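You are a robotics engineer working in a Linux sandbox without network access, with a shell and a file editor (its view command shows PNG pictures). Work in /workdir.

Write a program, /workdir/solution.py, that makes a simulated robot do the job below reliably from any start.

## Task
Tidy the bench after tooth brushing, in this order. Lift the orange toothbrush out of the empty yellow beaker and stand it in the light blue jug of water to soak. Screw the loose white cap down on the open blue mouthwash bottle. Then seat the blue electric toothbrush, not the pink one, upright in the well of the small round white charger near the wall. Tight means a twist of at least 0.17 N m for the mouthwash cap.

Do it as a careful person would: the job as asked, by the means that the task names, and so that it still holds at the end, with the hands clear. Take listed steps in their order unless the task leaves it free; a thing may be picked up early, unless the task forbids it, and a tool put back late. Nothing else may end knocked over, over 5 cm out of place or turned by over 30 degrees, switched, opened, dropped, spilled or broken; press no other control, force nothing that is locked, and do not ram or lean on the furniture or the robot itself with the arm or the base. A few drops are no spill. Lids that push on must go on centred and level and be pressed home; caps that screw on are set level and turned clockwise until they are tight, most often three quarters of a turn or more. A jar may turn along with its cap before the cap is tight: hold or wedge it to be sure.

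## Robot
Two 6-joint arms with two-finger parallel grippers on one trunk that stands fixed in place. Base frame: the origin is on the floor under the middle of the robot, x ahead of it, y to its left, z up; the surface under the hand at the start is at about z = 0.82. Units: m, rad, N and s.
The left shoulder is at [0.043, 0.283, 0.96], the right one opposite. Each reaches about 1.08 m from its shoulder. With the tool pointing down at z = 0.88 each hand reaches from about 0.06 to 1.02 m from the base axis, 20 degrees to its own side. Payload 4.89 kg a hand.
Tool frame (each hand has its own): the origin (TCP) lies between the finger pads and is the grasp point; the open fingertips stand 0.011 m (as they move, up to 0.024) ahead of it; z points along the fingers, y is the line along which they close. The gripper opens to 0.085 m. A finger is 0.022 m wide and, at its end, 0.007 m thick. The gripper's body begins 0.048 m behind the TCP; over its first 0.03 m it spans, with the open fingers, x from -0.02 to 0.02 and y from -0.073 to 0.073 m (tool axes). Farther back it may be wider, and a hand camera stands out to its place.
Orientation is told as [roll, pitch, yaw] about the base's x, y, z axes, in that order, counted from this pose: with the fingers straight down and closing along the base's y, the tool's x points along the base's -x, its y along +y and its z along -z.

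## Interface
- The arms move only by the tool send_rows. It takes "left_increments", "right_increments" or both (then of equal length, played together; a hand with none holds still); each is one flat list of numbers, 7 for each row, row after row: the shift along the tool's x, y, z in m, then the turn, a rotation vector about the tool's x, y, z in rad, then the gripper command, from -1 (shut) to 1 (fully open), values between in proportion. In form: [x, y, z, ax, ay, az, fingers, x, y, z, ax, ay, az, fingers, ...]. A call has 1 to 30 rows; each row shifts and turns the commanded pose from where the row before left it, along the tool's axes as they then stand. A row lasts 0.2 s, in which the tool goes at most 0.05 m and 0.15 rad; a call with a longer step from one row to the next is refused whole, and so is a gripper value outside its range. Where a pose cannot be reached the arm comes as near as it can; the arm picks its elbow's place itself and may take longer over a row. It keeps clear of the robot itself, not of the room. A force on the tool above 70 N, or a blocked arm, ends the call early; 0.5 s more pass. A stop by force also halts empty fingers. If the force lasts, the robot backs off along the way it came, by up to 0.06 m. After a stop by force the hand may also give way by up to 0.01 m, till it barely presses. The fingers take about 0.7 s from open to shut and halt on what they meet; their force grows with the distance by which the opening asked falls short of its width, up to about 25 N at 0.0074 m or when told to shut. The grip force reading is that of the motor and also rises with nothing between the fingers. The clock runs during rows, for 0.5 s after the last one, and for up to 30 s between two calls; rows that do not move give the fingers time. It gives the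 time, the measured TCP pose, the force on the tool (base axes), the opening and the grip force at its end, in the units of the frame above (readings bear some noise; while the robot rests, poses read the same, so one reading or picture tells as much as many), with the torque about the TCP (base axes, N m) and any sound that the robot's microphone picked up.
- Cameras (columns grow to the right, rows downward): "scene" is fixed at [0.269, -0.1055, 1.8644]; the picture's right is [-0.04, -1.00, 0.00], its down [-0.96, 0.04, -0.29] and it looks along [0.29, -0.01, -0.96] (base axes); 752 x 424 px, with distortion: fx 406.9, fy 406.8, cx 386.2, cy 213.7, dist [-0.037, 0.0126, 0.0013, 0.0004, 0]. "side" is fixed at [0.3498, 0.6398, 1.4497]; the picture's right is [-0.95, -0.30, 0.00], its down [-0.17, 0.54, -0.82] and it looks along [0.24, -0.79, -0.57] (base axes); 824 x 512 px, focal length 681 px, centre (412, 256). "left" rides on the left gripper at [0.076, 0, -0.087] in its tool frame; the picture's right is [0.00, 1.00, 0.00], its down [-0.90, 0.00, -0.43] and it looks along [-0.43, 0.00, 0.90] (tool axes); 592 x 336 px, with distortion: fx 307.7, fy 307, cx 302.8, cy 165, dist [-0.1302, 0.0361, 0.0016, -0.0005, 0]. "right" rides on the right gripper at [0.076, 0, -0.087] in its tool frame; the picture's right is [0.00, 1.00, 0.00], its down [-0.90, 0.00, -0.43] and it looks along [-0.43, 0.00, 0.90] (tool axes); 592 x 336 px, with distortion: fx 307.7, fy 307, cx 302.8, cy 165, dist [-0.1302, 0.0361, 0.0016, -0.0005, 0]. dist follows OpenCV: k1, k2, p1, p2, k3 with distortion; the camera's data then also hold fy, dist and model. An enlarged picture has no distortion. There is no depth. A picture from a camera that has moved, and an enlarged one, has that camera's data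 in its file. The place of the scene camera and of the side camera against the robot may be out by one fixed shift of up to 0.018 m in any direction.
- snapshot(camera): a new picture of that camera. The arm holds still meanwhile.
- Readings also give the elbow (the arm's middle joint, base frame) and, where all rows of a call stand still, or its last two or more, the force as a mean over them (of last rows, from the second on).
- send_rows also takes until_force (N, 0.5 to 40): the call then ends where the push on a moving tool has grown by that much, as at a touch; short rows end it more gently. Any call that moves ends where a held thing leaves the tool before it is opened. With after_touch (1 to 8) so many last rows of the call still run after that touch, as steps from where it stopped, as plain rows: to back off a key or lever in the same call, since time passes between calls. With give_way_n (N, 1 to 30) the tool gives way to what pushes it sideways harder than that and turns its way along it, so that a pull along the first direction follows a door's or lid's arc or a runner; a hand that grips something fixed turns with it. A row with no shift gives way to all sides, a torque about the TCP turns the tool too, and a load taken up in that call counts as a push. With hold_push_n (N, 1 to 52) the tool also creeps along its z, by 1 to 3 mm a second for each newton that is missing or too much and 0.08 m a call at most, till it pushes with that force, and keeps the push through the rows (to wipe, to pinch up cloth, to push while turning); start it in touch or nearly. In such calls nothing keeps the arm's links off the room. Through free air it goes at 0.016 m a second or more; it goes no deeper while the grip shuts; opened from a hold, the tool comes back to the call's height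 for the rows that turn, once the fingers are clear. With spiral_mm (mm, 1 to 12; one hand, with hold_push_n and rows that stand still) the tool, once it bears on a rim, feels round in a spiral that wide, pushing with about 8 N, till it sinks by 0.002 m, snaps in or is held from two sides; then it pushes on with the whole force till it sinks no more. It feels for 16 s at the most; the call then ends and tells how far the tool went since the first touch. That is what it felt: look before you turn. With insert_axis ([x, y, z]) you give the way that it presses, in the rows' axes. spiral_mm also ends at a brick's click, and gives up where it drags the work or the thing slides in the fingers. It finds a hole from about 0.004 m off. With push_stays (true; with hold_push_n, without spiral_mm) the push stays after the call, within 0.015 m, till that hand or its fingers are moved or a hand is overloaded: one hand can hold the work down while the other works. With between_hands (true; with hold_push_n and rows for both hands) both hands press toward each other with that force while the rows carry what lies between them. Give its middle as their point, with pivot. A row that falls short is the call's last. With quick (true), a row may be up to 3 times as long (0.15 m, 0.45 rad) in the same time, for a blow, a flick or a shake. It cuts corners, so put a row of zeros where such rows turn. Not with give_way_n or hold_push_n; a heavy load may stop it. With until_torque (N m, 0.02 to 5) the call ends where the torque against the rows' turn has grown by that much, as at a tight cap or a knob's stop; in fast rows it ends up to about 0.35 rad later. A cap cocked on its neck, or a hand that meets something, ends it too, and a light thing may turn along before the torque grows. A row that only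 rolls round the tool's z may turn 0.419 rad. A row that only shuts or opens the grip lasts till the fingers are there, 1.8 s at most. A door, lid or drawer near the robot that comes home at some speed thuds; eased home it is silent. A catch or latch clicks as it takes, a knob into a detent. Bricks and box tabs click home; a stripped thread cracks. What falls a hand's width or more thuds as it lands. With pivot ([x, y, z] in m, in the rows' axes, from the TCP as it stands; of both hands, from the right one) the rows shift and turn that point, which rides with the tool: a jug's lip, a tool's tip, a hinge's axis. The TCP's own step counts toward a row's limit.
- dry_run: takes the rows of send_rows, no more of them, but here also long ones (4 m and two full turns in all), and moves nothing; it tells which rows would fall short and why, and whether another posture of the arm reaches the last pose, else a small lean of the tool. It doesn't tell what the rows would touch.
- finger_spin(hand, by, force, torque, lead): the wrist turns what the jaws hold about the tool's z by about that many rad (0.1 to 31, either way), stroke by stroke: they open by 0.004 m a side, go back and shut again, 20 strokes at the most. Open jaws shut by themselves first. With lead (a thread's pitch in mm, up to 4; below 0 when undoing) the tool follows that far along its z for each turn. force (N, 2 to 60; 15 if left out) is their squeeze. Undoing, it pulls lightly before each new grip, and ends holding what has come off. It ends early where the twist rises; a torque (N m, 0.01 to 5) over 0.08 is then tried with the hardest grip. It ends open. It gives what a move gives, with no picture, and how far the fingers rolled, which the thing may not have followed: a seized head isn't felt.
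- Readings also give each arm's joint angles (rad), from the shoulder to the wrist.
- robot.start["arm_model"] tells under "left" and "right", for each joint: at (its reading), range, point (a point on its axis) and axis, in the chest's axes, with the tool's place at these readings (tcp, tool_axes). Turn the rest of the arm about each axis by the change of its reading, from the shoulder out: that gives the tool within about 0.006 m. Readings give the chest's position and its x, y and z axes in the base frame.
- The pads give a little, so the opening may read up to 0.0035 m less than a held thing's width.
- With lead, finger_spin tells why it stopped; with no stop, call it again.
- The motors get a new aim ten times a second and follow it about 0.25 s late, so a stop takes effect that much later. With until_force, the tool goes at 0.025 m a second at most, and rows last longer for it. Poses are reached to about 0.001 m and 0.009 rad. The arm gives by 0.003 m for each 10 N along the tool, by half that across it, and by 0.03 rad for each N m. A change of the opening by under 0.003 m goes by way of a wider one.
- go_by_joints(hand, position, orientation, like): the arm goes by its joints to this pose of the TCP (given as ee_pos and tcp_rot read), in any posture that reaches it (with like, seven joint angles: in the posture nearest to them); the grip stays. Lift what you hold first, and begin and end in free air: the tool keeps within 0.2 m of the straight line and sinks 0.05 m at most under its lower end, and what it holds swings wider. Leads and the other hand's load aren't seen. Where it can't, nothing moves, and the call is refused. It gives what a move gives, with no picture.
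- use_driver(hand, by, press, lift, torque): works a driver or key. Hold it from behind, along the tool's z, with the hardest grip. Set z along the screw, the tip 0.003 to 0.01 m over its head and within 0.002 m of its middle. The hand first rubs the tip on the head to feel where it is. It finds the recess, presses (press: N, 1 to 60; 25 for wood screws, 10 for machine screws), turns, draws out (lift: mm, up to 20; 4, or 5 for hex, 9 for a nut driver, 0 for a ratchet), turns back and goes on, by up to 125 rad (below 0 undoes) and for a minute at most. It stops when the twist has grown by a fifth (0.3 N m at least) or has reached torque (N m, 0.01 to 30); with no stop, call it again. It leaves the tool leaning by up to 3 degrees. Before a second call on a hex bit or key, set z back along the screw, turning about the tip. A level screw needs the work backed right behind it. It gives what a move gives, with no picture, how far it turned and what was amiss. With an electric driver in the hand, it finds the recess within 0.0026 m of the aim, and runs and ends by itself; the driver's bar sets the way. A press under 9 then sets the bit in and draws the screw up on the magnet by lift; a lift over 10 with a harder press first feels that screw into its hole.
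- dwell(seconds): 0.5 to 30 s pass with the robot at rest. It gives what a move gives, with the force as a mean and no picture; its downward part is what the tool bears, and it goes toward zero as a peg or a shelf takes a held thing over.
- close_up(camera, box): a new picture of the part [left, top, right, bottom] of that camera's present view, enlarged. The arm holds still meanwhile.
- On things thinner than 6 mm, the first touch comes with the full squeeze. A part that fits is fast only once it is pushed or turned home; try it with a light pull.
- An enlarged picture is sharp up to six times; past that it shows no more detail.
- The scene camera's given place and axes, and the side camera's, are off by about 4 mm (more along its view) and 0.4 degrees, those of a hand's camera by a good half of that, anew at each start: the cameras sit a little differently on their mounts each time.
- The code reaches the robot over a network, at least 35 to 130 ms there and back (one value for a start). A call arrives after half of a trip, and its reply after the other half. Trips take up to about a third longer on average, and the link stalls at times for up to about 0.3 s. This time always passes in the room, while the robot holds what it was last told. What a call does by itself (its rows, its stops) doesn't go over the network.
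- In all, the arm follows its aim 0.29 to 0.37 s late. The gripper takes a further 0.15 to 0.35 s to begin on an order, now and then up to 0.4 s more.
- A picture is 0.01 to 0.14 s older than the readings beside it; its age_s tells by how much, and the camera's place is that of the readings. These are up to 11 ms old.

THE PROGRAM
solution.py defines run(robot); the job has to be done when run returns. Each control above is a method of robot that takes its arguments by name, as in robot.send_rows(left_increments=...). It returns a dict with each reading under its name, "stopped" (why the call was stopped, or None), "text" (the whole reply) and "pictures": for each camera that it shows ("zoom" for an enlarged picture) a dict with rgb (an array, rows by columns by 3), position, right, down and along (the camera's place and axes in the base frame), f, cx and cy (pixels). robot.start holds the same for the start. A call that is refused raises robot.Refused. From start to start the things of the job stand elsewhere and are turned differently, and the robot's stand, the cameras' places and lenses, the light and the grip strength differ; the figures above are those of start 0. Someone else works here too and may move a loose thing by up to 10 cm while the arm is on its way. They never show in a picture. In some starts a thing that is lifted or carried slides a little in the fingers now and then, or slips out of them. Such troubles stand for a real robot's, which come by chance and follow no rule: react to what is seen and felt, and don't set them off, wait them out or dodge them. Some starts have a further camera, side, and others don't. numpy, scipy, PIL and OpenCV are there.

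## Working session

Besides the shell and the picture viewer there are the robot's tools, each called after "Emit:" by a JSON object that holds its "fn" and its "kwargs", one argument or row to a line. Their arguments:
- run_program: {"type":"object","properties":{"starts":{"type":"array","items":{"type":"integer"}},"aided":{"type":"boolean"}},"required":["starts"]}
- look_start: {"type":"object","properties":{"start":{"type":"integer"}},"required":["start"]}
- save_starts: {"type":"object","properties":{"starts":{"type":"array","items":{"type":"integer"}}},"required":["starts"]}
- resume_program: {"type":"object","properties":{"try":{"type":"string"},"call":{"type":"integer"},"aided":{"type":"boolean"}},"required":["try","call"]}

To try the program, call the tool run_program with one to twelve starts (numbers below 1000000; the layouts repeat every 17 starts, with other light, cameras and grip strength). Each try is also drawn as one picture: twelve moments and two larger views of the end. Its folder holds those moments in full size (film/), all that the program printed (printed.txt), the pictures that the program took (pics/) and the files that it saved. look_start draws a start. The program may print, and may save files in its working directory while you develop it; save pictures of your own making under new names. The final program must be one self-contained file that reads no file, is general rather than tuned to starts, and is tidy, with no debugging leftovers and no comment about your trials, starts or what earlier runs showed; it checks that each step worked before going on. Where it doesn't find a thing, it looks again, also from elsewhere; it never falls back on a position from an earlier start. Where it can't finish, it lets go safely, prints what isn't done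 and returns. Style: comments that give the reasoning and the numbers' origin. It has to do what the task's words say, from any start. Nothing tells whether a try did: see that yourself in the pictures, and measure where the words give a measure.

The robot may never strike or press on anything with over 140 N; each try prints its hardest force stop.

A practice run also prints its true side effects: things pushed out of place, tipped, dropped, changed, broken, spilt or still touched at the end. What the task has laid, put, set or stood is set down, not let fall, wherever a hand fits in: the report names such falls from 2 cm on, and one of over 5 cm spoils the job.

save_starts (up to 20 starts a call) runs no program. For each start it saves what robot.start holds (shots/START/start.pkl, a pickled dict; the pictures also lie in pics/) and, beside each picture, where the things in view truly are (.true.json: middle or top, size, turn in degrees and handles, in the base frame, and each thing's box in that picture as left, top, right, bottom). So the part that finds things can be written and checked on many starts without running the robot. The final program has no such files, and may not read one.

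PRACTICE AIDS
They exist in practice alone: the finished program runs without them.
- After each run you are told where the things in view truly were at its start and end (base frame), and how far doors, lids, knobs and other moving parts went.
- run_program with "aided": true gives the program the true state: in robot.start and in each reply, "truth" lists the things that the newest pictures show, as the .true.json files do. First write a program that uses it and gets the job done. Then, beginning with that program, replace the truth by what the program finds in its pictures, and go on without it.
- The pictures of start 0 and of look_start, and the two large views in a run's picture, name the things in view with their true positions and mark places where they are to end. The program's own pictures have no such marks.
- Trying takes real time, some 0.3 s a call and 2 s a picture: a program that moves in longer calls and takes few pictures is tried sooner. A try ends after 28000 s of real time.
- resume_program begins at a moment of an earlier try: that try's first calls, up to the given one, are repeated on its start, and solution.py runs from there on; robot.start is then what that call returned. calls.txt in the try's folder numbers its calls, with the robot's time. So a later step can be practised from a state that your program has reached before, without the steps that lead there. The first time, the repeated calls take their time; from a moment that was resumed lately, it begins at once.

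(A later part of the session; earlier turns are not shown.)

```bash
cd /workdir; cat dev/p4_job.py
```

```text
# ---------------------------------------------------------------------------
# The job
# ---------------------------------------------------------------------------
HOVER = 0.07            # a brush waits this far over a rim, so that its foot and the rim can be seen
JUG_DEPTH, WELL_DEPTH = 0.146, 0.026
BOTTLE_RADIUS = 0.022
CAP_WIDTHS = 0.025, 0.033
FLAT, SIDE = BENCH + 0.009, BENCH + CAP.radius           # the cap's middle as it stands or lies
TIP = deg(45)           # the hand tips the cap by pitching from this far one way to this far the other
OVER_CAP = 0.011        # the TCP over the cap's top: the pads then cover 13 of its 18 mm
# Side holds on the bottle as (height, pitch): camera underneath, or on top. Both
# keep the hand just off the bench and its pads below the bottle's shoulder.
HOLDS = ((BENCH + 0.053, deg(58)), (BENCH + 0.05, deg(-70)))
STROKE = 5              # steps of HEADINGS, 75 degrees: more would swing the hand into the other
PROOF = 0.2             # N m; the job asks for 0.17, and the wrists read to about 0.03
TIGHT = 0.23            # the twist at which a stroke ends, since it eases a little at rest


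def side_holds(spot):
    """Each side hold from each heading. The bottle's axis lies 0.01 m ahead of the TCP, where the pads are."""
    return np.array([make_pose([*spot[:2], height] - 0.01 * np.sign(pitch) * heading(yaw), yaw, pitch)
                     for height, pitch in HOLDS for yaw in HEADINGS])


def top_grips(spot, top=CAP.height, yaws=HEADINGS):
    """The grip from above, at each yaw, on a cap whose top is at that height."""
    return np.array([make_pose([*spot[:2], top + OVER_CAP], yaw, 0) for yaw in yaws])


def swing(spot, height, yaw, first, last):
    """The hand pitches about the cap's middle. That lies just beyond the fingertips, so that they clear the bench."""
    return np.array([backed(make_pose([*spot[:2], height], yaw, pitch), fingertip(0) + 0.001)
                     for pitch in np.linspace(first, last, 10)])


def bottle_balls(spot):
    return beads([*spot[:2], BENCH + 0.01], [*spot[:2], MOUTH.height - 0.015], BOTTLE_RADIUS)


def brush_grips(line, along, angle, ahead):
    """Grips `along` from a brush's foot, with the fingers at `angle` to it and the brush `ahead` of the TCP."""
    # The fingers close square to the brush, with the camera on the side of its foot.
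    dip = np.arcsin(-line.axis[2])
    pitch = angle + dip - np.pi / 2
    yaws = deg(np.arange(-180, 180, 7.5)) if dip > deg(85) else [wrap(bearing(line.axis) + np.pi)]
    poses = np.array([backed(make_pose(line.at(along), yaw, pitch), ahead) for yaw in yaws])
    # On the bench, the pads' lowest corner must stay 2 mm above it.
    corner = poses[0, 2] - fingertip(0) * np.cos(pitch) - 0.011 * abs(np.sin(pitch))
    return raised(poses, max(0, BENCH + 0.002 - corner))


def placings(held, foot, lean, yaws):
    """Poses that bring a brush's foot to `foot`, leaning so far away from the hand; `held` is in the tool frame."""
    poses = np.array([make_pose(foot, yaw, np.arctan2(held.axis[0], held.axis[2]) - lean) for yaw in yaws])
    return shifted(poses, -tool_axes(poses) @ held.foot)


class Job:
    def __init__(self, robot):
        self.link, self.room = Link(robot), Room()
        self.arms = left, right = Arm('left', self.link, self.room), Arm('right', self.link, self.room)
        left.other, right.other = right, left
        self.sight = Sight(self.link, self.room, self.arms)
        self.openings = {}      # for each hand that holds something, the opening that it came with
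        self.put_back = {}      # and how it would put the thing back
        self.capped = False
        self.well = None        # where the well was when the electric toothbrush went in

    # ----- gripping -----
    def take(self, arm, name, widths, load, put_back):
        """Shut the fingers, and check by their opening that they hold the thing."""
        self.openings[arm], self.put_back[arm] = arm.asked, functools.partial(put_back, arm, arm.pose)
        width = arm.set_fingers(0)
        if not widths[0] < width < widths[1]:
            self.release(arm)
            raise Trouble(f'the fingers shut to {width:.3f} m, so they missed the {name}')
        arm.bear(load)
        self.room.posts.pop(name, None)
        #DBG
        WATCH[arm] = [name, None]
        #END

    def release(self, arm):
        """Open, and draw back along the fingers."""
        #DBG
        WATCH.pop(arm, None)
        #END
        arm.set_fingers(self.openings.pop(arm))
        arm.load = None
        arm.move(backed(arm.pose, 0.06), step=0.015)

    @staticmethod
    def set_down(arm, pose):
        """Lower what the hand holds till it bears: where it was taken or, with no way there, right here."""
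        if arm.miss(pose) > 0.002:
            arm.try_travel(raised(pose, 0.06), narrow=0)
            arm.feel_down(arm.pose[2] - BENCH, 2)

    def recover(self):
        """Put back what the hands still hold, the last taken first, and lift them clear."""
        for arm in [*reversed(self.openings)]:
            if arm.width < 0.003:                       # it has slipped out
                arm.load = None
                del self.openings[arm]
            else:
                with reporting('Could not put it back'):
                    self.put_back[arm]()
                with reporting('Could not draw back'):
                    self.release(arm)
        for arm in self.arms:
            with reporting('Could not rise'):
                arm.rise()

    def open_place(self, arm, name, gaps_at):
        """The nearest bare place where the hand has room, and the gap there for each of the HEADINGS."""
        for spot in sorted(self.sight.bare, key=lambda spot: apart(spot, arm.pose)):
            gaps = gaps_at(spot)
            if gaps.max() > ENOUGH:
                return spot, gaps
        raise Trouble(f'there is no open place to lay the {name} down')

    # ----- the two brushes -----
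    def stances(self, arm, rod, disc, held, floor):
        """Poses that stand the brush on `floor`, and the gap at each; `held` is in the tool frame.

        The hand goes down there slowly and by touch, so it needs no allowance for the map's error.
        """
        poses = placings(held, floor, deg(rod.lean), deg(np.arange(-180, 180, 3)))
        hovering = raised(poses, disc.height + HOVER - floor[2])
        gaps = np.minimum(arm.entry_gaps(poses, rod.opening, (disc.name, rod.name, 'arm', 'load')),
                          arm.gaps(hovering, rod.opening, (rod.name, 'arm', 'load')))
        return poses, gaps + NARROW

    def plan_grip(self, arm, rod, disc, line, floor):
        """The clearest grip on the brush from which it can also be stood on `floor`, or None."""
        best = 0, None
        # The brush best crosses the pads' middle, 0.008 m ahead of the TCP; nearer the tips needs less room.
        for (rank, angle), (ahead, merit) in itertools.product(enumerate(rod.angles), ((0.008, 1), (0.013, 0.55))):
            poses = brush_grips(line, rod.grip, deg(angle), ahead)
            gaps = arm.entry_gaps(poses, rod.opening, (rod.name,))
            grip = poses[np.argmax(gaps)]
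            standing = self.stances(arm, rod, disc, line.seen_from(grip), floor)[1]
            gap = min(gaps.max(), standing.max(), ENOUGH)
            #DBG
            print('    grip', ahead, np.degrees(grip[3:]).round(), gaps.max().round(3), 'stand', standing.max().round(3))
            #END
            if gap > NARROW and gap * merit * 0.8 ** rank > best[0]:
                best = gap * merit * 0.8 ** rank, grip
        return best[1]

    def pick_brush(self, arm, rod, line, grip):
        """Grip the brush and lift it clear; returns where it is in the tool frame."""
        arm.asked = rod.opening
        arm.travel(backed(grip, 0.06))
        if not self.sight.rod_stays(arm, rod, line):
            raise Trouble(f'the {rod.name} has been moved')
        arm.move(grip, step=0.015)
        arm.settle(grip)
        self.take(arm, rod.name, (rod.radius / 2, 2 * rod.radius + 0.004), line.balls(rod), self.set_down)
        held = line.seen_from(arm.pose)
        arm.move(raised(grip, 0.06), step=0.012)
        return held

    def lay_out(self, arm, rod, line):
        """Take a brush wherever the hand gets at it, best near its middle, and lay it where it can be gripped well."""
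        def layings(spot):
            return placings(Line(held.at(along), held.axis), spot + rod.radius * UP, np.pi / 2, HEADINGS)

        def gaps_at(spot):
            poses = layings(spot)
            later = np.vstack([brush_grips(held.placed(pose), rod.grip, deg(rod.angles[0]), 0.008) for pose in poses])
            return np.minimum(arm.entry_gaps(poses, rod.opening), arm.entry_gaps(later, rod.opening, ('load',)))
        choices = [(along, grip) for along in np.arange(0.04, rod.grip + 0.01, 0.015) for angle in range(45, 136, 15)
                   for grip in brush_grips(line, along, deg(angle), 0.013)]
        gaps = arm.entry_gaps(np.array([grip for _, grip in choices]), rod.opening, (rod.name,))
        if gaps.max() < NARROW:
            raise Trouble(f'there is no room to grip the {rod.name}')
        tolls = [0.1 * abs(along - rod.balance) + 0.003 * abs(grip[4]) for along, grip in choices]
        along, grip = choices[np.argmax(np.where(gaps >= NARROW, gaps.clip(max=ENOUGH) - tolls, -np.inf))]
        held = self.pick_brush(arm, rod, line, grip)
        spot, gaps = self.open_place(arm, rod.name, gaps_at)
        arm.travel_to_best(raised(layings(spot), 0.05), np.where(gaps > ENOUGH, gaps, -np.inf))
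        arm.feel_down(0.06, 2)
        line = held.placed(arm.pose)
        self.release(arm)
        self.sight.note_rod(rod, line)

    def stand_brush(self, arm, rod, line, disc, depth):
        """Take a brush and stand it `depth` below the rim of the jug or the charger; returns where it is left."""
        floor = self.sight.known(disc) - depth * UP
        grip = self.plan_grip(arm, rod, disc, line, floor)
        if grip is None and -line.axis[2] < np.cos(deg(20)):       # it has fallen into a narrow place
            self.lay_out(arm, rod, line)
            line = self.sight.rod(arm, rod)
            grip = self.plan_grip(arm, rod, disc, line, floor)
        if grip is None:
            raise Trouble(f'there is no room to take the {rod.name} to the {disc.name}')
        held = self.pick_brush(arm, rod, line, grip)
        waiting, measured = arm.pose, False
        for _ in range(8):
            poses, gaps = self.stances(arm, rod, disc, held, floor)
            # The other hand sees the brush best if the fingers close along the line toward that arm.
            facing = np.abs(tool_axes(poses)[:, :, 1] @ unit(arm.other.linkage.points[0] - floor))
            scores = gaps.clip(max=0.025) * (1 + 0.5 * facing - 0.1 * np.abs(wrap(poses[:, 3] - arm.pose[3])))
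            scores[gaps <= 0] = -np.inf
            above, best = raised(poses, depth + HOVER), np.argmax(scores)
            # After a large correction the brush is measured once more before it goes down.
            if not (measured and gaps[best] > 0 and arm.miss(above[best]) < disc.radius / 2):
                arm.travel_to_best(above, scores)
            elif self.lower_brush(arm, poses[best], depth):
                left_at = held.placed(arm.pose)
                self.room.posts[rod.name] = [(*floor[:2], disc.radius + 0.02 * bool(rod.lean), floor[2] + rod.length)]
                self.release(arm)
                return left_at
            # If things hide the rim from every side, the touch has to tell whether it is still there.
            measured = not self.sight.other_sees_moved(arm, disc)
            if measured:
                held = self.sight.rod_at_hand(arm, rod, held.placed(arm.pose)).seen_from(arm.pose)
                arm.bear(held.placed(arm.pose).balls(rod))
                as_found = placings(held, line.foot, np.arccos(-line.axis[2]), waiting[3:4])[0]
                self.put_back[arm] = functools.partial(self.set_down, arm, as_found)
            else:
                arm.other.park()
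                arm.travel(waiting)
                floor = self.sight.disc(arm.other, disc) - depth * UP
            arm.other.park()
        raise Trouble(f'the {rod.name} would not go into the {disc.name}')

    def lower_brush(self, arm, stance, depth):
        """Lower the brush till it stands; if it lands on anything but the floor, lift it again."""
        arm.settle(raised(stance, depth + HOVER - 0.02))
        stopped = arm.follow([raised(stance, min(depth + 0.01, 0.03))], step=0.005, until_force=3)
        stopped = stopped or arm.feel_down(arm.pose[2] - stance[2] + 0.018, 2.5)
        #DBG
        print('  short by', arm.pose[2] - stance[2], arm.read('ft_force'), arm.width)
        #END
        # The well's floor lies 0.026 m under its rim and 0.014 m over the bench; the limits are half way to each.
        if stopped and -0.007 < arm.pose[2] - stance[2] < 0.013:
            return True
        arm.move(raised(arm.pose, stance[2] + depth + HOVER - arm.pose[2]), step=0.012)
        return False

    def soak_brush(self):
        arm = self.sight.nearest_arm(JUG)
        arm.other.park()
        self.sight.disc(arm, JUG)
        if not self.sight.rim_shows(arm, JUG, ORANGE):
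            self.stand_brush(arm, ORANGE, self.sight.rod(arm, ORANGE), JUG, JUG_DEPTH)
            if not self.sight.rim_shows(arm, JUG, ORANGE):
                raise Trouble('the orange toothbrush does not show in the jug')

    def dock_brush(self):
        def off_well(line):
            return np.inf if self.well is None else np.linalg.norm(np.cross(self.well - line.foot, line.axis))

        def seated(line):
            #DBG
            print('  seated', round(off_well(line) * 1000, 1), np.degrees(np.arccos(min(1, -line.axis[2]))).round(1), truth(ELECTRIC.name))
            #END
            # The well leaves the handle 3 mm of play, and the charger is loose: it can
            # shift a little, and it leans by several degrees if it stands on its cord.
            return off_well(line) < 0.008 and -line.axis[2] > np.cos(deg(10))
        arm = self.sight.nearest_arm(ELECTRIC)
        arm.other.park()
        line = self.sight.rod(arm, ELECTRIC)
        if seated(line):
            return
        # A brush that sticks in the well hides it.
        self.sight.note(WELL, self.well) if off_well(line) < WELL.radius else self.sight.disc(arm, WELL)
        line = self.stand_brush(arm, ELECTRIC, line, WELL, WELL_DEPTH)
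        self.well = self.sight.known(WELL)
        if not seated(self.sight.rod_at_hand(arm, ELECTRIC, line)):
            raise Trouble('the electric toothbrush does not stand upright in the well')

    # ----- the cap -----
    def stroke_gaps(self, turner, spot, skip=(), **options):
        """For each heading, the least gap in a stroke on the cap that begins there."""
        poses = top_grips(spot, SHUT_CAP.height)
        gaps = np.minimum(*(turner.gaps(raised(poses, by), 0.04, ('bottle', 'cap', *skip), **options) for by in (0, 0.06)))
        # A stroke must not cross the wrist's stop, where the last joint's angle jumps.
        roll = turner.linkage.solve(poses)[0][:, 5]
        return np.where(np.abs(roll - np.roll(roll, STROKE)) < np.pi,
                        np.min([np.roll(gaps, k) for k in range(STROKE + 1)], 0), -1)

    def plan_hold(self, mouth, cap):
        """Which hand holds the bottle, and where it brings it so that the other can pick and turn the cap.

        The plan with the widest least gap wins, a carry of 0.1 m costing as much as 5 mm
        of gap; most often none is needed. Returns the holder, its pose before and after
        the carry, and the yaw at which the strokes begin. A cap that is on the neck is given as None.
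        """
        grips, best = side_holds(mouth), (NARROW - 0.015, None)
        entries = {arm: arm.entry_gaps(grips, 0.07, ('bottle', 'arm')).clip(max=ENOUGH) for arm in self.arms}
        swings = np.abs(wrap(grips[:, None, 3] - grips[:, 3])) + 9 * (grips[:, None, 4] != grips[:, 4])
        shifts = np.array(list(itertools.product(np.arange(-10, 11) * 0.025, np.arange(-10, 11) * 0.025, [0])))
        for shift in sorted(shifts, key=np.linalg.norm):
            spot, toll = mouth + shift, 0.05 * np.linalg.norm(shift)
            # The bench reaches at least as far forward as the bottle and the bare places.
            if ENOUGH - toll <= best[0] or spot[0] < self.sight.bare[:, 0].min(initial=mouth[0]):
                continue
            path = self.room.gap(np.array([bottle_balls(p) for p in np.linspace(mouth, spot, 20)]), ('bottle', 'bench'))
            if path.min() < min(0.012, path[0] - 0.001):
                continue
            ends = side_holds(spot)
            for holder in self.arms:
                alone = min(entries[holder].max(), self.stroke_gaps(holder.other, spot, ('arm',)).max())
                if alone < max(NARROW, best[0] + toll):
                    continue
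                bounds = np.minimum.outer(entries[holder], holder.gaps(ends, 2 * BOTTLE_RADIUS, ('bottle', 'arm')))
                bounds = np.where(swings < deg(80), bounds.clip(max=alone), -1)
                # The holder's wrist is least in the way on the side away from the other arm.
                facing = tool_axes(ends)[:, :, 2] @ unit(holder.other.linkage.points[0] - spot)
                tolls = toll + 0.003 * swings + 0.004 * (0.3 - facing).clip(0)
                for i, j in zip(*np.unravel_index(np.argsort(tolls - bounds, None)[:12], bounds.shape)):
                    if bounds[i, j] < max(NARROW, best[0] + tolls[i, j] + 0.0005):
                        break
                    way = holder.linkage.unwound(np.array([grips[i], ends[j]]))
                    others = holder.body_at(tuple(ends[j]), 2 * BOTTLE_RADIUS)
                    strokes = self.stroke_gaps(holder.other, spot, other=others)
                    others = np.vstack([others, bottle_balls(spot) + [0, 0, 0, 0.006]])
                    picks = strokes if cap is None else holder.other.entry_gaps(top_grips(cap), 0.045, ('bottle', 'cap'),
                                                                                other=others)
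                    gap = min(bounds[i, j], strokes.max(), picks.max(),
                              holder.gaps(dense(way, 0.02, 0.15), 2 * BOTTLE_RADIUS, ('bottle', 'arm')).min())
                    if gap > NARROW and gap - tolls[i, j] > best[0]:
                        best = gap - tolls[i, j], (holder, way, HEADINGS[np.argmax(strokes)])
                        #DBG
                        print('    plan', holder.name, shift[:2], np.degrees(way[:, 3:]).ravel().round(), 'bound %.3f strokes %.3f picks %.3f gap %.3f' % (bounds[i, j], strokes.max(), picks.max(), gap))
                        #END
        if best[1] is None:
            raise Trouble('there is no room to hold the bottle and turn its cap')
        return best[1]

    def carry_bottle(self, holder, goal):
        """Along the bench, 4 mm above it: an open bottle must have nowhere to fall."""
        if holder.miss(goal) > 0.01:
            holder.other.park()
            holder.move(raised(holder.pose, 0.004), raised(goal, 0.004), step=0.01, swing=0.07)
            holder.feel_down(0.008, 2)
            # Let go for a moment, so that it stands flat on the bench whatever it did in the fingers.
            holder.set_fingers(0.055)
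            holder.settle(goal)
            holder.set_fingers(0)

    @staticmethod
    def over_cap(arm, grips, tolls=0):
        """Go to 0.06 m above the clearest of the grips, and return that one."""
        arm.asked = 0.045
        gaps = arm.entry_gaps(grips, arm.asked, ('cap',))
        return grips[arm.travel_to_best(raised(grips, 0.06), np.where(gaps > 0.002, gaps.clip(max=0.03) - tolls, -np.inf))]

    def take_cap(self, arm, grip):
        arm.move(grip, step=0.015)
        arm.settle(grip)
        self.take(arm, 'cap', CAP_WIDTHS, np.array([[*grip[:2], grip[2] - OVER_CAP - 0.006, CAP.radius]]), self.set_down)

    def lift_cap(self, arm, grip):
        self.take_cap(arm, grip)
        arm.move(raised(grip, 0.03), step=0.012)

    def tip_cap(self, arm, yaws, middles):
        """Take a fallen cap to an open place and tip it by a quarter turn for each height of its middle."""
        def gaps_at(spot):
            poses = np.vstack([swing(spot, FLAT, yaw, -TIP, TIP) for yaw in HEADINGS])
            return arm.gaps(poses, 0.045, ('load',)).reshape(len(HEADINGS), -1).min(1)
        self.lift_cap(arm, self.over_cap(arm, top_grips(self.sight.known(CAP), yaws=yaws)))
        place, gaps = self.open_place(arm, 'cap', gaps_at)
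        scores = np.where(gaps > NARROW, gaps - 0.001 * np.abs(wrap(HEADINGS - arm.pose[3])), -np.inf)
        yaw = HEADINGS[arm.travel_to_best(raised(top_grips(place), 0.03), scores)]
        arm.settle(raised(top_grips(place, yaws=[yaw])[0], 0.01))
        arm.feel_down(0.015, 2)
        self.put_back[arm] = functools.partial(arm.feel_down, 0.02, 2)
        for middle in middles:
            # On its side it can only roll toward a finger, and the next grip centres it again.
            arm.set_fingers(0.04)
            back = swing(place, middle, yaw, arm.pose[4], -TIP)
            arm.move(*back)
            arm.settle(back[-1])
            if not CAP_WIDTHS[0] < arm.set_fingers(0) < CAP_WIDTHS[1]:
                raise Trouble('the fingers missed the cap')
            over = swing(place, BENCH + 0.023, yaw, -TIP, TIP)
            arm.move(*over)
            arm.settle(over[-1])
            arm.feel_down(0.018, 2)
            #DBG
            print('  tipped', arm.width, truth('cap'), arm.to_tool(truth('cap')[0]) if truth('cap') else 0, arm.to_base([0, 0, .025]), np.degrees(yaw))
            #END
        self.release(arm)
        self.sight.note(CAP, np.array([*place[:2], CAP.height]))

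    def right_cap(self):
        """A cap that has slipped out of the fingers can lie any way up; tip it onto its open end."""
        arm = self.sight.nearest_arm(CAP)
        arm.other.park()
        if self.sight.known(CAP)[2] == ON_SIDE:
            yaw = self.sight.cap_axis(arm)
            self.tip_cap(arm, [yaw, wrap(yaw + np.pi)], (SIDE,))
        if self.sight.cap_is_hollow(arm):
            self.tip_cap(arm, HEADINGS, (FLAT, SIDE))
        return self.sight.disc(arm, CAP)

    def pick_cap(self, turner, first):
        tolls = 0.002 * np.abs(wrap(HEADINGS - first))
        for _ in range(4):
            grip = self.over_cap(turner, top_grips(self.sight.disc(turner, CAP)), tolls)
            if self.sight.disc_moved(turner, CAP, []) is False:
                return self.lift_cap(turner, grip)
            # Glare on the bench can drown the white cap's edge; it does so from one heading only.
            tolls = tolls + 0.02 * (np.abs(wrap(HEADINGS - grip[3])) < deg(40))
        raise Trouble('the cap is not where it was seen')

    #DBG
    def probe(self, arm, tag):
        self.sight.picture(arm, arm.to_base([0, 0, OVER_CAP]), 0.03); t = truth('cap')
        print('  cap', tag, t, t and arm.to_tool(t[0]), arm.width, truth('bottle'))
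    #END

    def set_cap(self, turner, start):
        """Set the cap over the neck; `start` is the hand's pose on a cap that is screwed down."""
        on_rim = raised(start, PERCHED_CAP.height - SHUT_CAP.height)
        turner.travel(raised(on_rim, 0.03))
        turner.move(raised(on_rim, 0.012))
        turner.settle(raised(on_rim, 0.012))
        #DBG
        self.probe(turner, 'over')
        #END
        turner.feel_down(0.03, 2.5)
        # The cap has under 1 mm of play on the neck, so it often lands on the rim, 11 mm above the thread.
        touch = turner.pose[2]
        if touch > on_rim[2] - 0.007:
            turner.send([np.zeros(6)] * 3, hold_push_n=8, spiral_mm=4)
        #DBG
        self.probe(turner, 'set'); print('  touch', touch - on_rim[2], 'sank', touch - turner.pose[2], turner.pose - start)
        #END
        if turner.pose[2] > max(touch, on_rim[2]) - 0.007 or turner.width < CAP_WIDTHS[0]:
            turner.move(raised(turner.pose, 0.03), step=0.012)
            raise Trouble('the cap would not go over the neck')

    def tighten(self, turner, start):
        """Turn the cap clockwise, stroke by stroke, till it bears the twist that makes it tight."""
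        put_back, self.put_back[turner] = self.put_back[turner], lambda: None    # now it is best left on the neck
        start = make_pose([*turner.pose[:2], start[2]], *start[3:])
        for _ in range(12):                             # 2.5 turns; the thread has about one
            stopped = turner.send([[0, 0, 0, 0, 0, deg(7.5)]] * 2 * STROKE, hold_push_n=5, until_torque=TIGHT)['stopped']
            if stopped:
                self.link.call('dwell', seconds=0.5)
            #DBG
            print('  stroke', np.degrees(wrap(start[3] - turner.pose[3])).round(), turner.pose[:3] - start[:3], turner.read('ft_force'), turner.read('torque')[2], turner.other.read('torque')[2])
            #END
            # What one wrist gives, the other takes.
            if stopped and abs(turner.read('torque')[2] - turner.other.read('torque')[2]) / 2 > PROOF:
                break
            # The hand creeps down as it pushes; each stroke begins no lower than on a shut cap.
            regrip = raised(start, max(turner.pose[2] - start[2], 0))
            turner.set_fingers(0.04)
            turner.move(regrip)
            turner.settle(regrip)
            if not CAP_WIDTHS[0] < turner.set_fingers(0) < CAP_WIDTHS[1]:
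                raise Trouble('the cap is no longer on the neck')
        else:
            stopped = None
        # A cap that has only jammed on the neck comes off at a light pull; one in its thread does not.
        z = turner.pose[2]
        fast = turner.follow([raised(turner.pose, 0.008)], step=0.001, until_force=5)
        #DBG
        print('  pull', turner.pose[2] - z, turner.read('ft_force'), turner.read('torque')[2], truth('cap'))
        #END
        if not fast:
            self.put_back[turner] = put_back
            turner.move(raised(turner.pose, 0.03), step=0.012)
            raise Trouble('the cap did not take the thread')
        if not stopped:
            raise Trouble('the cap does not get tight')

    def cap_bottle(self):
        if self.capped:
            return
        top, looker = self.sight.top, self.sight.nearest_arm(MOUTH)
        cap = self.right_cap() if top is MOUTH else None
        looker.other.park()
        mouth = self.sight.disc(looker, top)
        #DBG
        t0 = time.process_time()
        #END
        holder, (home, work), first = self.plan_hold(mouth, cap)
        turner = holder.other
        #DBG
        print('  hold', holder.name, home[:3], np.degrees(home[3:]), work[:3], np.degrees(work[3:]), 'first', np.degrees(first), 'time', round(time.process_time() - t0, 1))
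        #END
        turner.park()
        holder.asked = 0.07
        holder.travel(backed(home, 0.06))
        if self.sight.other_sees_moved(holder, top) is not False:
            raise Trouble('the bottle has been moved')
        turner.park()
        holder.move(home, step=0.012)
        self.take(holder, 'bottle', (0.039, 0.047), bottle_balls(mouth), self.carry_bottle)
        neck = holder.to_tool(mouth)
        self.carry_bottle(holder, work)
        self.sight.note(top, holder.to_base(neck))
        seen = self.sight.disc(turner, top)
        start = top_grips(seen, SHUT_CAP.height, [first])[0]
        if top is MOUTH:
            self.pick_cap(turner, first)
            self.set_cap(turner, start)
        else:
            self.take_cap(turner, self.over_cap(turner, top_grips(seen, seen[2], [first])))
        self.tighten(turner, start)
        self.capped = True
        self.release(turner)
        self.carry_bottle(holder, home)
        self.sight.note(top, holder.to_base(neck))
        self.release(holder)


@contextlib.contextmanager
def reporting(what):
    """Print a trouble instead of passing it on."""
    try:
        yield
    except Trouble as trouble:
        print(f'{what}: {trouble}.')


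def run(robot):
    #DBG
    import sys; stdout, sys.stdout = sys.stdout, open('dbg.txt', 'w', buffering=1)
    try:
        run_(robot)
    finally:
        dump(); sys.stdout = stdout
        print(''.join(l[:110].rstrip() + '\n' for l in open('dbg.txt') if l[0] != ' ' or l.startswith('  SLID')))


def run_(robot):
    #END
    job, surveyed, undone = Job(robot), False, []
    for step, aim in ((job.soak_brush, 'standing the orange toothbrush in the jug'),
                      (job.cap_bottle, 'screwing the cap down on the mouthwash bottle'),
                      (job.dock_brush, 'seating the electric toothbrush in its charger')):
        for _ in range(4):
            with reporting(f'Trouble in {aim}'):
                if not surveyed:
                    job.sight.survey()
                surveyed = False
                step()
                surveyed = True
                #DBG
                print('DONE', step.__name__, job.link.readings['t'], round(time.process_time()))
                #END
                break
            # Something may have been moved or dropped, so the next attempt begins with a new survey.
            #DBG
            for a in job.arms: job.sight.picture(a)
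            #END
            job.recover()
        else:
            undone.append(aim)
    for arm in job.arms:
        with reporting('Could not park'):
            arm.park()
    print('Not done: ' + '; '.join(undone) + '.' if undone else 'The bench is tidy.')
```

```bash
cd /workdir; cat dev/p1b_things.py dev/p3_sight.py dev/dbg.py dev/x7.py; cat /tmp/e.py /tmp/k.sh /tmp/ed.py
```

```text
# ---------------------------------------------------------------------------
# The things of the job. Sizes are measured off close pictures of them. Hues are
# in degrees, in pictures balanced so that the bench comes out grey.
# ---------------------------------------------------------------------------
class Colour(NamedTuple):
    hue: float
    spread: float       # half way to the nearest hue on the bench that is not meant
    vivid: float        # least saturation

    @property
    def paled(self):
        """Gloss pales a face that is turned to the light; once a thing is found, such faces count too."""
        return self._replace(vivid=0.6 * self.vivid)


class Disc(NamedTuple):
    """A round thing, known by one level circle on it."""
    name: str
    radius: float
    height: float
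    shade: str          # the circle's inside against its outside: 'light', 'dark' or 'colour'
    colour: Colour      # None for white or grey
    outline: tuple      # (radius, top) of the posts that cover the thing


class Rod(NamedTuple):
    """A brush. Its foot is the end that it is to stand on; it is gripped near the other."""
    name: str
    colour: Colour
    radius: float
    length: float
    coloured: tuple     # the stretch that has the colour, counted from the foot
    widths: tuple       # (distance from the foot, width of the colour there)
    balance: float      # where its weight acts, judged by its shape; from the foot
    grip: float         # from the foot
    opening: float      # of the fingers as they come and go
    angles: tuple       # between fingers and brush, the best first
    lean: float         # away from the hand as it is let go


JUG = Disc('jug', 0.0495, BENCH + 0.15, 'colour', Colour(203, 12, 0.14), ((0.052, BENCH + 0.15), (0.09, BENCH + 0.13)))
MOUTH = Disc('bottle', 0.0105, BENCH + 0.108, 'dark', Colour(194, 10, 0.3), ((0.022, BENCH + 0.08), (0.015, BENCH + 0.112)))
CAP = Disc('cap', 0.015, BENCH + 0.018, 'light', None, ((0.015, BENCH + 0.018),))
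CUP = CAP._replace(radius=0.0125, shade='dark')         # the cap upside down
ON_SIDE = BENCH + 2 * CAP.radius                        # its height as it lies on its side
SHUT_CAP = CAP._replace(name='bottle', height=BENCH + 0.112, outline=MOUTH.outline)
PERCHED_CAP = SHUT_CAP._replace(height=MOUTH.height + CAP.height - BENCH)       # resting on the neck's rim
WELL = Disc('charger', 0.0168, BENCH + 0.04, 'dark', None, ((0.04, BENCH + 0.055),))
ORANGE = Rod('orange toothbrush', Colour(29, 8, 0.52), radius=0.006, length=0.182, coloured=(0.025, 0.182),
             widths=((0, 0.003), (0.024, 0.003), (0.028, 0.006), (0.076, 0.007), (0.086, 0.012), (0.094, 0.005),
                     (0.117, 0.005), (0.123, 0.013), (0.182, 0.011)),
             balance=0.11, grip=0.157, opening=0.04, angles=(45, 60, 75), lean=6)
ELECTRIC = Rod('electric toothbrush', Colour(214, 9, 0.22), radius=0.0143, length=0.243, coloured=(0, 0.155),
               widths=((0, 0.027), (0.11, 0.029), (0.148, 0.022), (0.158, 0), (0.217, 0), (0.222, 0.008), (0.243, 0.008)),
               balance=0.08, grip=0.138, opening=0.044, angles=(48, 58, 42), lean=0)


# ---------------------------------------------------------------------------
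# Looking
# ---------------------------------------------------------------------------
HEADINGS = deg(np.arange(-180, 180, 15))


class Sight:
    """Takes the cameras where they see, and keeps the room's map up to date."""

    def __init__(self, link, room, arms):
        self.link, self.room, self.arms = link, room, arms
        self.spots = {}             # for each thing, where it may be, the likeliest first
        self.bare = None            # places where a thing could be laid down
        self.top = MOUTH            # what the top of the bottle looks like

    def picture(self, arm, spot=None, extent=None):
        """A picture from where the arm stands, enlarged on `extent` around `spot` if that is given."""
        box, balls = None, np.vstack([arm.balls, arm.other.balls])
        if spot is not None:
            lens, eye = self.link.robot.start['pictures'][arm.name], arm.to_base(CAMERA_AT)
            balls = balls[np.linalg.norm(balls[:, :3] - eye, axis=1) < np.linalg.norm(spot - eye)]
            local = (spot - eye) @ camera_axes(arm.pose)
            flat = local[:2] / local[2]
            middle = [lens['cx'], lens['cy']] + lens['f'] * flat * (1 + lens['dist'][0] * flat @ flat)
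            size = np.array(lens['rgb'].shape[1::-1])
            # Enlarging shows no more detail past six times.
            half = size * max(1.15 * lens['f'] * extent / local[2] / size[1], 1 / 12)
            if half[1] < size[1] / 2.5:
                middle = middle.clip(half, size - half)
                box = np.round([*(middle - half), *(middle + half)]).astype(int).tolist()
        if box:
            picture = self.link.call('close_up', camera=arm.name, box=box)['pictures']['zoom']
        else:
            picture = self.link.call('snapshot', camera=arm.name)['pictures'][arm.name]
        #DBG
        LOG.append(dict(arm=arm.name, picture=picture, balls=balls, spot=spot, pose=arm.pose, mount=arm.mount, tint=arm.tint, truth=dict(TRUTH), by=[f.name for f in __import__('traceback').extract_stack()[-5:-1]], t=self.link.readings['t']))
        #END
        return View(picture, arm, balls)

    # ----- the whole bench -----
    def sweep(self, arm):
        """Two rows of views over the arm's half of the bench, and two with the hand turned."""
        def shot(x, y, z, yaw, slant):
            arm.travel(view_pose(np.array([x, y * arm.side, z]), 0, deg(yaw), deg(slant)))
            return self.picture(arm)
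        arm.other.park()
        arm.park()
        # From 0.5 m up, a row over the front of the bench and one over its middle see all
        # of it, up to the wall. Steps of 0.08 m keep neighbours alike enough to match.
        stations = np.arange(0.48, -0.01, -0.08)
        front = [shot(0.3, y, 1.33, 0, 22) for y in stations]
        back = [shot(0.58, y, 1.33, 0, 33) for y in stations[::-1]]
        turned = [shot(0.45, y, 1.28, yaw * arm.side, 15) for y, yaw in ((0.4, -70), (0.15, 70))]
        return front, back, turned

    def survey(self):
        """Look over the whole bench, find the things roughly, and map the rest."""
        views, points = [], []
        for arm in self.arms[::-1]:
            front, back, turned = self.sweep(arm)
            if arm.tint is None:
                arm.tint, arm.mount = bench_tint(front), calibrate(front[1::2] + turned)
            views += front[::2] + back[::2] + turned
            points += [surface_points(front), surface_points(back)]
        points = np.vstack(points)
        self.room.reset(points)
        self.bare = bare_places(views)

        def solid(disc, spot):      # a true disc has points at its own height, and few above
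            heights = points[np.hypot(*(points - spot)[:, :2].T) < disc.radius + 0.008, 2] - spot[2]
            return np.sum(np.abs(heights) < 0.007) > max(50, np.sum(heights > 0.02))

        def discs(disc):
            return [spot for spot in find_discs(views, disc, *whole) if solid(disc, spot)][:3]
        whole = np.array([0.65, 0.0]), (0.45, 0.7)
        # The bottle shows its mouth, or a cap that has been left or has fallen on it; below that it is blue.
        for self.top in (MOUTH, SHUT_CAP, PERCHED_CAP):
            tops = [spot for spot in discs(self.top) if share_of(views, MOUTH.colour, spot - 0.06 * UP) > 0.3]
            if tops:
                break
        caps = find_cap(views, points) + discs(CAP) if self.top is MOUTH else []
        for disc, spots in ((self.top, tops), (CAP, caps), (JUG, discs(JUG)), (WELL, discs(WELL))):
            self.spots[disc.name] = spots
            if spots:
                self.room.stand(disc, spots[0])
        for rod in (ORANGE, ELECTRIC):
            line = find_rod(views, rod, *whole, 0.004, self.blue_things())
            self.spots[rod.name] = [line.at(np.mean(rod.coloured))] if line else []
        #DBG
        for name, spots in self.spots.items():
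            print('  survey', name, [(s.round(3).tolist(), SCORES.get(tuple(s))) for s in spots], truth(name))
        #END
        self.room.chart()
        #DBG
        print('  wall', self.room.wall); LOG.append(dict(points=points.astype(np.float32)))
        #END

    def blue_things(self):
        """The posts of the things whose colour is near that of the electric brush."""
        return [post for disc in (JUG, MOUTH) for post in self.room.posts.get(disc.name, [])[:1]]

    def known(self, thing):
        if not self.spots.get(thing.name):
            raise Trouble(f'the {thing.name} is not to be seen')
        return self.spots[thing.name][0]

    def nearest_arm(self, thing):
        return self.arms[int(self.known(thing)[1] < 0)]

    # ----- one thing -----
    def approach(self, arm, thing, spot, radius, distance, wish):
        """Aim the camera at the spot from about that distance, with a clear view of `radius` around it.

        `wish` scores the lines of sight: 1 outweighs a narrow place, or a view that is half hidden.
        """
        arm.asked = FULL_OPEN
        choices = np.array(list(itertools.product(distance + np.array([0, 0.06, 0.13, 0.22]), HEADINGS,
                                                  deg([4, 14, 24, 34, 44, 56, 68]))))
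        poses = np.array([view_pose(spot, *choice) for choice in choices])
        gaps = arm.gaps(poses)
        ranges, poses, gaps = (part[gaps > ENOUGH] for part in (choices[:, :1], poses, gaps))
        sights = camera_axes(poses)[:, :, 2]
        rim = spot + turn(UP, HEADINGS[::4]) @ [radius, 0, 0]
        rays = np.linspace(rim, (spot - ranges * sights)[:, None], 50, axis=2)[:, :, 5:-7]
        rays = np.concatenate([rays, np.zeros_like(rays[..., :1])], -1)
        hidden = np.minimum(self.room.gap(rays, (thing.name, 'bench')), gap_to_balls(rays, arm.other.balls)) < NARROW
        scores = wish(sights) - 2 * hidden.mean(1) + 20 * gaps.clip(max=0.03) - 1.5 * (ranges[:, 0] - distance)
        scores -= 0.03 * np.abs(wrap(poses[:, 3] - arm.pose[3])) + 0.1 * np.linalg.norm(poses[:, :3] - arm.pose[:3], axis=1)
        # A mere look is not worth a narrow passage.
        arm.travel_to_best(poses, scores, narrow=0.012)

    @staticmethod
    def new_side(spot, slant, earlier):
        """The wish for a view slanted so many degrees off plumb, and well away from the earlier ones."""
        def wish(sights):
            between = [np.arccos((sights @ unit(spot - view.position)).clip(-1, 1)) for view in earlier]
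            return (-0.4 * np.abs(np.arccos(-sights[:, 2]) - deg(slant))
                    - sum(3 * (deg(1.3 * slant) - angle).clip(0) for angle in between))
        return wish

    def spot_disc(self, arm, disc, guess):
        """The disc as seen from where the arm stands: the view, and its centre or None.

        It is first sought where it was, then as far off as someone may have moved it.
        """
        disc = disc._replace(height=guess[2])
        for extent in (0.012, 0.115):
            view = self.picture(arm, guess, disc.radius + extent)
            for spot in find_discs([view], disc, guess, extent)[:2]:
                if extent > 0.1 or apart(spot, guess) > 0.008:
                    view = self.picture(arm, spot, disc.radius + 0.012)
                centre = fit_disc(view, disc, spot)
                if centre is not None:
                    return view, centre
        return view, None

    def disc(self, arm, disc):
        """The disc's centre, from two enlarged pictures taken from different sides."""
        for rank, guess in enumerate(self.spots.get(disc.name, [])):
            tried, sightings = [], []
            for _ in range(2 if rank else 4):
                self.approach(arm, disc, guess, disc.radius, 0.2 + 2 * disc.radius,
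                              self.new_side(guess, 8 if disc is JUG else 20, tried))
                view, centre = self.spot_disc(arm, disc, guess)
                tried.append(view)
                if centre is None:
                    continue
                for other_view, other_centre in sightings:
                    spot, miss = crossing([other_view, view], [other_centre, centre])
                    #DBG
                    print('  disc', disc.name, arm.name, spot, 'miss', round(miss * 1000, 2), truth(disc.name))
                    #END
                    if miss < 0.001 + disc.radius / 30 and abs(spot[2] - disc.height) < 0.003 + disc.radius / 4:
                        return self.note(disc, spot)
                sightings.append((view, centre))
                guess = centre
        raise Trouble(f'the {disc.name} is not to be seen')

    def note(self, disc, spot):
        self.spots[disc.name] = [spot]
        self.room.stand(disc, spot)
        return spot

    def disc_moved(self, arm, disc, tried):
        """Whether the disc has left its place, or None if the hand does not see it; the view joins `tried`."""
        known = self.known(disc)
        view, centre = self.spot_disc(arm, disc, known)
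        tried.append(view)
        #DBG
        print('  stays', disc.name, centre, known, truth(disc.name))
        #END
        if centre is None:
            return None
        # One slanting view is good to about 2 mm.
        moved = apart(centre, known) > 0.003 + disc.radius / 10
        if moved:
            self.note(disc, centre)
        return moved

    def other_sees_moved(self, arm, disc):
        """The same for the other hand, which looks past this one, if need be from three sides."""
        known, tried, moved = self.known(disc), [], None
        while moved is None and len(tried) < 3:
            self.approach(arm.other, disc, known, disc.radius, 0.25, self.new_side(known, 25, tried))
            moved = self.disc_moved(arm.other, disc, tried)
        return moved

    def cap_axis(self, arm):
        """The heading of the axis of a cap that lies on its side."""
        spot, tried = self.known(CAP), []
        for slant in (4, 20, 20):
            self.approach(arm, CAP, spot, CAP.radius, 0.23, self.new_side(spot, slant, tried))
            tried.append(self.picture(arm, spot, 2 * CAP.radius))
            yaw = rib_heading(tried[-1], spot)
            if yaw is not None:
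                return yaw
        raise Trouble('the ribs of the fallen cap do not show')

    def cap_is_hollow(self, arm):
        """Whether the cap shows its inside from above."""
        spot = self.known(CAP)
        self.approach(arm, CAP, spot, CAP.radius, 0.23, self.new_side(spot, 4, []))
        view = self.picture(arm, spot, 2 * CAP.radius)
        for guess in find_discs([view], CUP, spot, 0.012)[:1]:
            centre = fit_disc(view, CUP, guess)
            # The cap's shadow has a dark round edge too, but well off its middle.
            if centre is not None and apart(centre, spot) < 0.005:
                self.note(CAP, centre)
                return True
        return False

    def rod_stays(self, arm, rod, line):
        """Whether the brush is still where it was. If the hand about to grip it doubts that, the other looks too."""
        ends = line.at(rod.coloured)

        def confirms(view):
            normal = mid_plane(view, rod.colour, rod.radius, *ends, 0.008)
            #DBG
            print('  stays', rod.name, normal is not None and (ends - view.position) @ normal, slide_rod([view], rod, line)[0].foot - line.foot, truth(rod.name))
            #END
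            return (normal is not None and np.abs((ends - view.position) @ normal).max() < 0.004
                    and np.linalg.norm(slide_rod([view], rod, line)[0].foot - line.foot) < 0.01)
        own = self.picture(arm)
        if confirms(own):
            return True
        self.approach(arm.other, rod, ends.mean(0), 0.02, 0.3, self.new_side(ends.mean(0), 40, [own]))
        stays = confirms(self.picture(arm.other))
        arm.other.park()
        return stays

    def rod(self, arm, rod):
        """Where a brush stands or lies, from three sides whose views agree."""
        guess, views = self.known(rod), []
        while len(views) < 6:
            self.approach(arm, rod, guess + 0.02 * UP, 0.005, 0.28, self.new_side(guess, 40, views[-3:]))
            views.append(self.picture(arm))
            for pair in itertools.combinations(views[-4:-1], 2):
                line = locate_rod([*pair, views[-1]], rod, guess, self.blue_things())
                if line:
                    #DBG
                    print('  rod', rod.name, line.at([0, rod.length / 2, rod.length]).ravel(), truth(rod.name))
                    #END
                    return self.note_rod(rod, line)
        raise Trouble(f'the {rod.name} is not to be seen')

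    def note_rod(self, rod, line):
        self.spots[rod.name] = [line.at(np.mean(rod.coloured))]
        self.room.lay(rod, line)
        self.room.chart()
        return line

    def rim_shows(self, arm, disc, rod):
        """Whether the brush's colour shows inside the disc's rim, seen from above."""
        rim = self.known(disc)
        self.approach(arm, disc, rim, disc.radius, 0.3, self.new_side(rim, 4, []))
        view, grid = self.picture(arm, rim, disc.radius + 0.02), Grid(rim, disc.radius, 0.001)
        inside = np.linalg.norm(grid.point(*np.indices(grid.size)) - rim, axis=2) < disc.radius
        area = np.sum(view.on(grid, view.shows(rod.colour.paled))[inside]) * grid.cell ** 2
        #DBG
        print('  in rim', round(area * 1e6), truth(rod.name))
        #END
        return area > np.pi * rod.radius ** 2 / 2       # even end on, it shows twice as much

    def rod_at_hand(self, arm, rod, line):
        """Where a brush is that should be on `line`, at the hand: it can slide and pivot between the pads.

        The hand's own camera looks along those pads and cannot tell, so the other hand looks from the side.
        """
        closing, middle, own, tried = arm.axes[:, 1], line.at(np.mean(rod.coloured)), self.picture(arm), []
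        for _ in range(3):
            self.approach(arm.other, rod, middle, 0.02, 0.3,
                          lambda sights: 1.5 * np.abs(sights @ closing) + self.new_side(middle, 20, tried)(sights))
            tried.append(self.picture(arm.other, middle, 0.13))
            for pivot in deg([0, 25, -25, 50, -50]):
                axis = turn(closing, pivot) @ line.axis
                found = fit_rod([own, tried[-1]], rod, Line(line.at(rod.grip) + rod.grip * axis, axis), 0.045)
                # Whatever else has the colour does not pass between the pads.
                if found and np.linalg.norm(np.cross(found.foot - line.at(rod.grip), found.axis)) < 0.018:
                    found = slide_rod(tried[-1:], rod, found, rod.radius / 2)[0]
                    #DBG
                    print('  held', rod.name, 'foot moved', (found.foot - line.foot) * 1000, 'turned', np.degrees(angle_about(closing, line.axis, found.axis)).round(1), 'mid', found.at(rod.length / 2), truth(rod.name))
                    #END
                    return found
        raise Trouble(f'the {rod.name} is not to be seen at the hand')
#DBG
import pickle, time
LOG=[];SCORES={};TRUTH={}
def dump():
    pickle.dump(LOG,open('log.pkl','wb'))
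def note_truth(reply):
    for t in reply.get('truth') or []:
        n,size=t['name'],t.get('size',[0])
        if n=='mouthwash cap' and max(size)>.034 or n=='mouthwash bottle' and max(size)>.13: continue
        if n=='electric toothbrush':
            if 'pink' not in TRUTH and round(t['centre'][1]*1000)%10==5: TRUTH['pink']=t
            if 'pink' in TRUTH and np.linalg.norm(np.subtract(t['centre'],TRUTH['pink']['centre']))<.01: continue
        TRUTH[n]=t
def truth(n):
    t=TRUTH.get({'jug':'jug','bottle':'mouthwash bottle','cap':'mouthwash cap','charger':'toothbrush charger well','orange toothbrush':'toothbrush'}.get(n,n))
    return t and (t.get('centre',t.get('top')),t.get('yaw'),t.get('tilt'))
WATCH={}
def watch(link):
    for arm,w in WATCH.items():
        t=truth(w[0])
        if t and arm.asked==0 and link.readings.get('truth') is not None:
            p=arm.to_tool(t[0])
            if w[1] is None: w[1]=p
            if np.linalg.norm(p-w[1])>.004:
                print('  SLID',w[0],((p-w[1])*1000).round(1),'t',link.readings['t'],'w',arm.width,t); w[1]=p
np.set_printoptions(precision=4,suppress=True,linewidth=160)
#END


# practice only: let go of a thing part way through its carry
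_follow = Arm.follow
def follow(self, way, *a, **k):
    w = WATCH.get(self)
    if not hasattr(self.link, 'drops'):
        rng = np.random.default_rng(int(abs(self.link.robot.start['left_ee_pos'][0]) * 1e4 + abs(self.link.robot.start['right_ee_pos'][1]) * 1e5))
        self.link.drops = {n: int(rng.choice(c)) for n, c in DROP.items()}; print('DROPS', self.link.drops)
    d = self.link.drops
    if w and w[0] in d and self.load is not None:
        d[w[0]] -= 1
        if d[w[0]] < 0:
            del d[w[0]]; self.asked = .045; _follow(self, dense([make_pose(self.pose[:3], way[0][3] + wrap(self.pose[3] - way[0][3]), self.pose[4]), *way], .02, .07)[1:4], *a, **k); self.set_fingers(.045); self.set_fingers(0); print('DROPPED', w[0], self.pose)
            return 'the held thing left the tool'
    return _follow(self, way, *a, **k)
Arm.follow = follow
DROP = {'orange toothbrush': [0, 1, 1], 'cap': [2, 3, 4]}
exec(open('/workdir/tools/off2.py').read())
job,log=load('021_start17')
i=max(i for i,e in enumerate(log) if 'points' in e and log[i-1]['t']<900)
job.room.reset(log[i]['points'].astype(float))
for d,s in ((JUG,[.434,-.412,.97]),(MOUTH,[.5368,.096,.928]),(CAP,[.42,.08,.838]),(WELL,[.823,.167,.86])): job.room.stand(d,np.array(s))
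job.room.chart();job.room.posts.pop('cap')
job.room.stand(MOUTH,np.array([.5098,.1228,.93]))
L,R=job.arms
for e in log:
    if 'picture' in e and 910<e['t']<950: print(e['arm'],e['t'],e['pose'])
e=[e for e in log if 'picture' in e and 930<e['t']<940 and e['arm']=='left'][0]
put(job,R,R.berth);put(job,L,e['pose'],.07);L.balks=lambda w:None
for w in (.07,.085):
    L.asked=w;print(w,L.gaps(np.array([raised(L.pose,b) for b in np.arange(0,.16,.01)])).round(3), L.route(L.berth,NARROW))
cd /workdir; (python3 tools/kin.py $1 0 1 2 3 4 5 6 7 > /tmp/a.txt 2>&1 &  python3 tools/kin.py $1 8 9 10 11 12 13 14 16 > /tmp/b.txt 2>&1; wait); cat /tmp/a.txt /tmp/b.txt | while read n rest; do echo "$n $rest |$(grep ' plan ' out/kin$n.txt | tail -1 | cut -c9-) $(grep -o 'time .*' out/kin$n.txt) $(grep '  grip' out/kin$n.txt | tail -3 | sed 's/  *grip//' | tr '\n' ' ')"; done
def sub(f,a,b):
    f='/workdir/dev/'+f+'.py';s=open(f).read();assert s.count(a)==1,(f,a,s.count(a));open(f,'w').write(s.replace(a,b))
```

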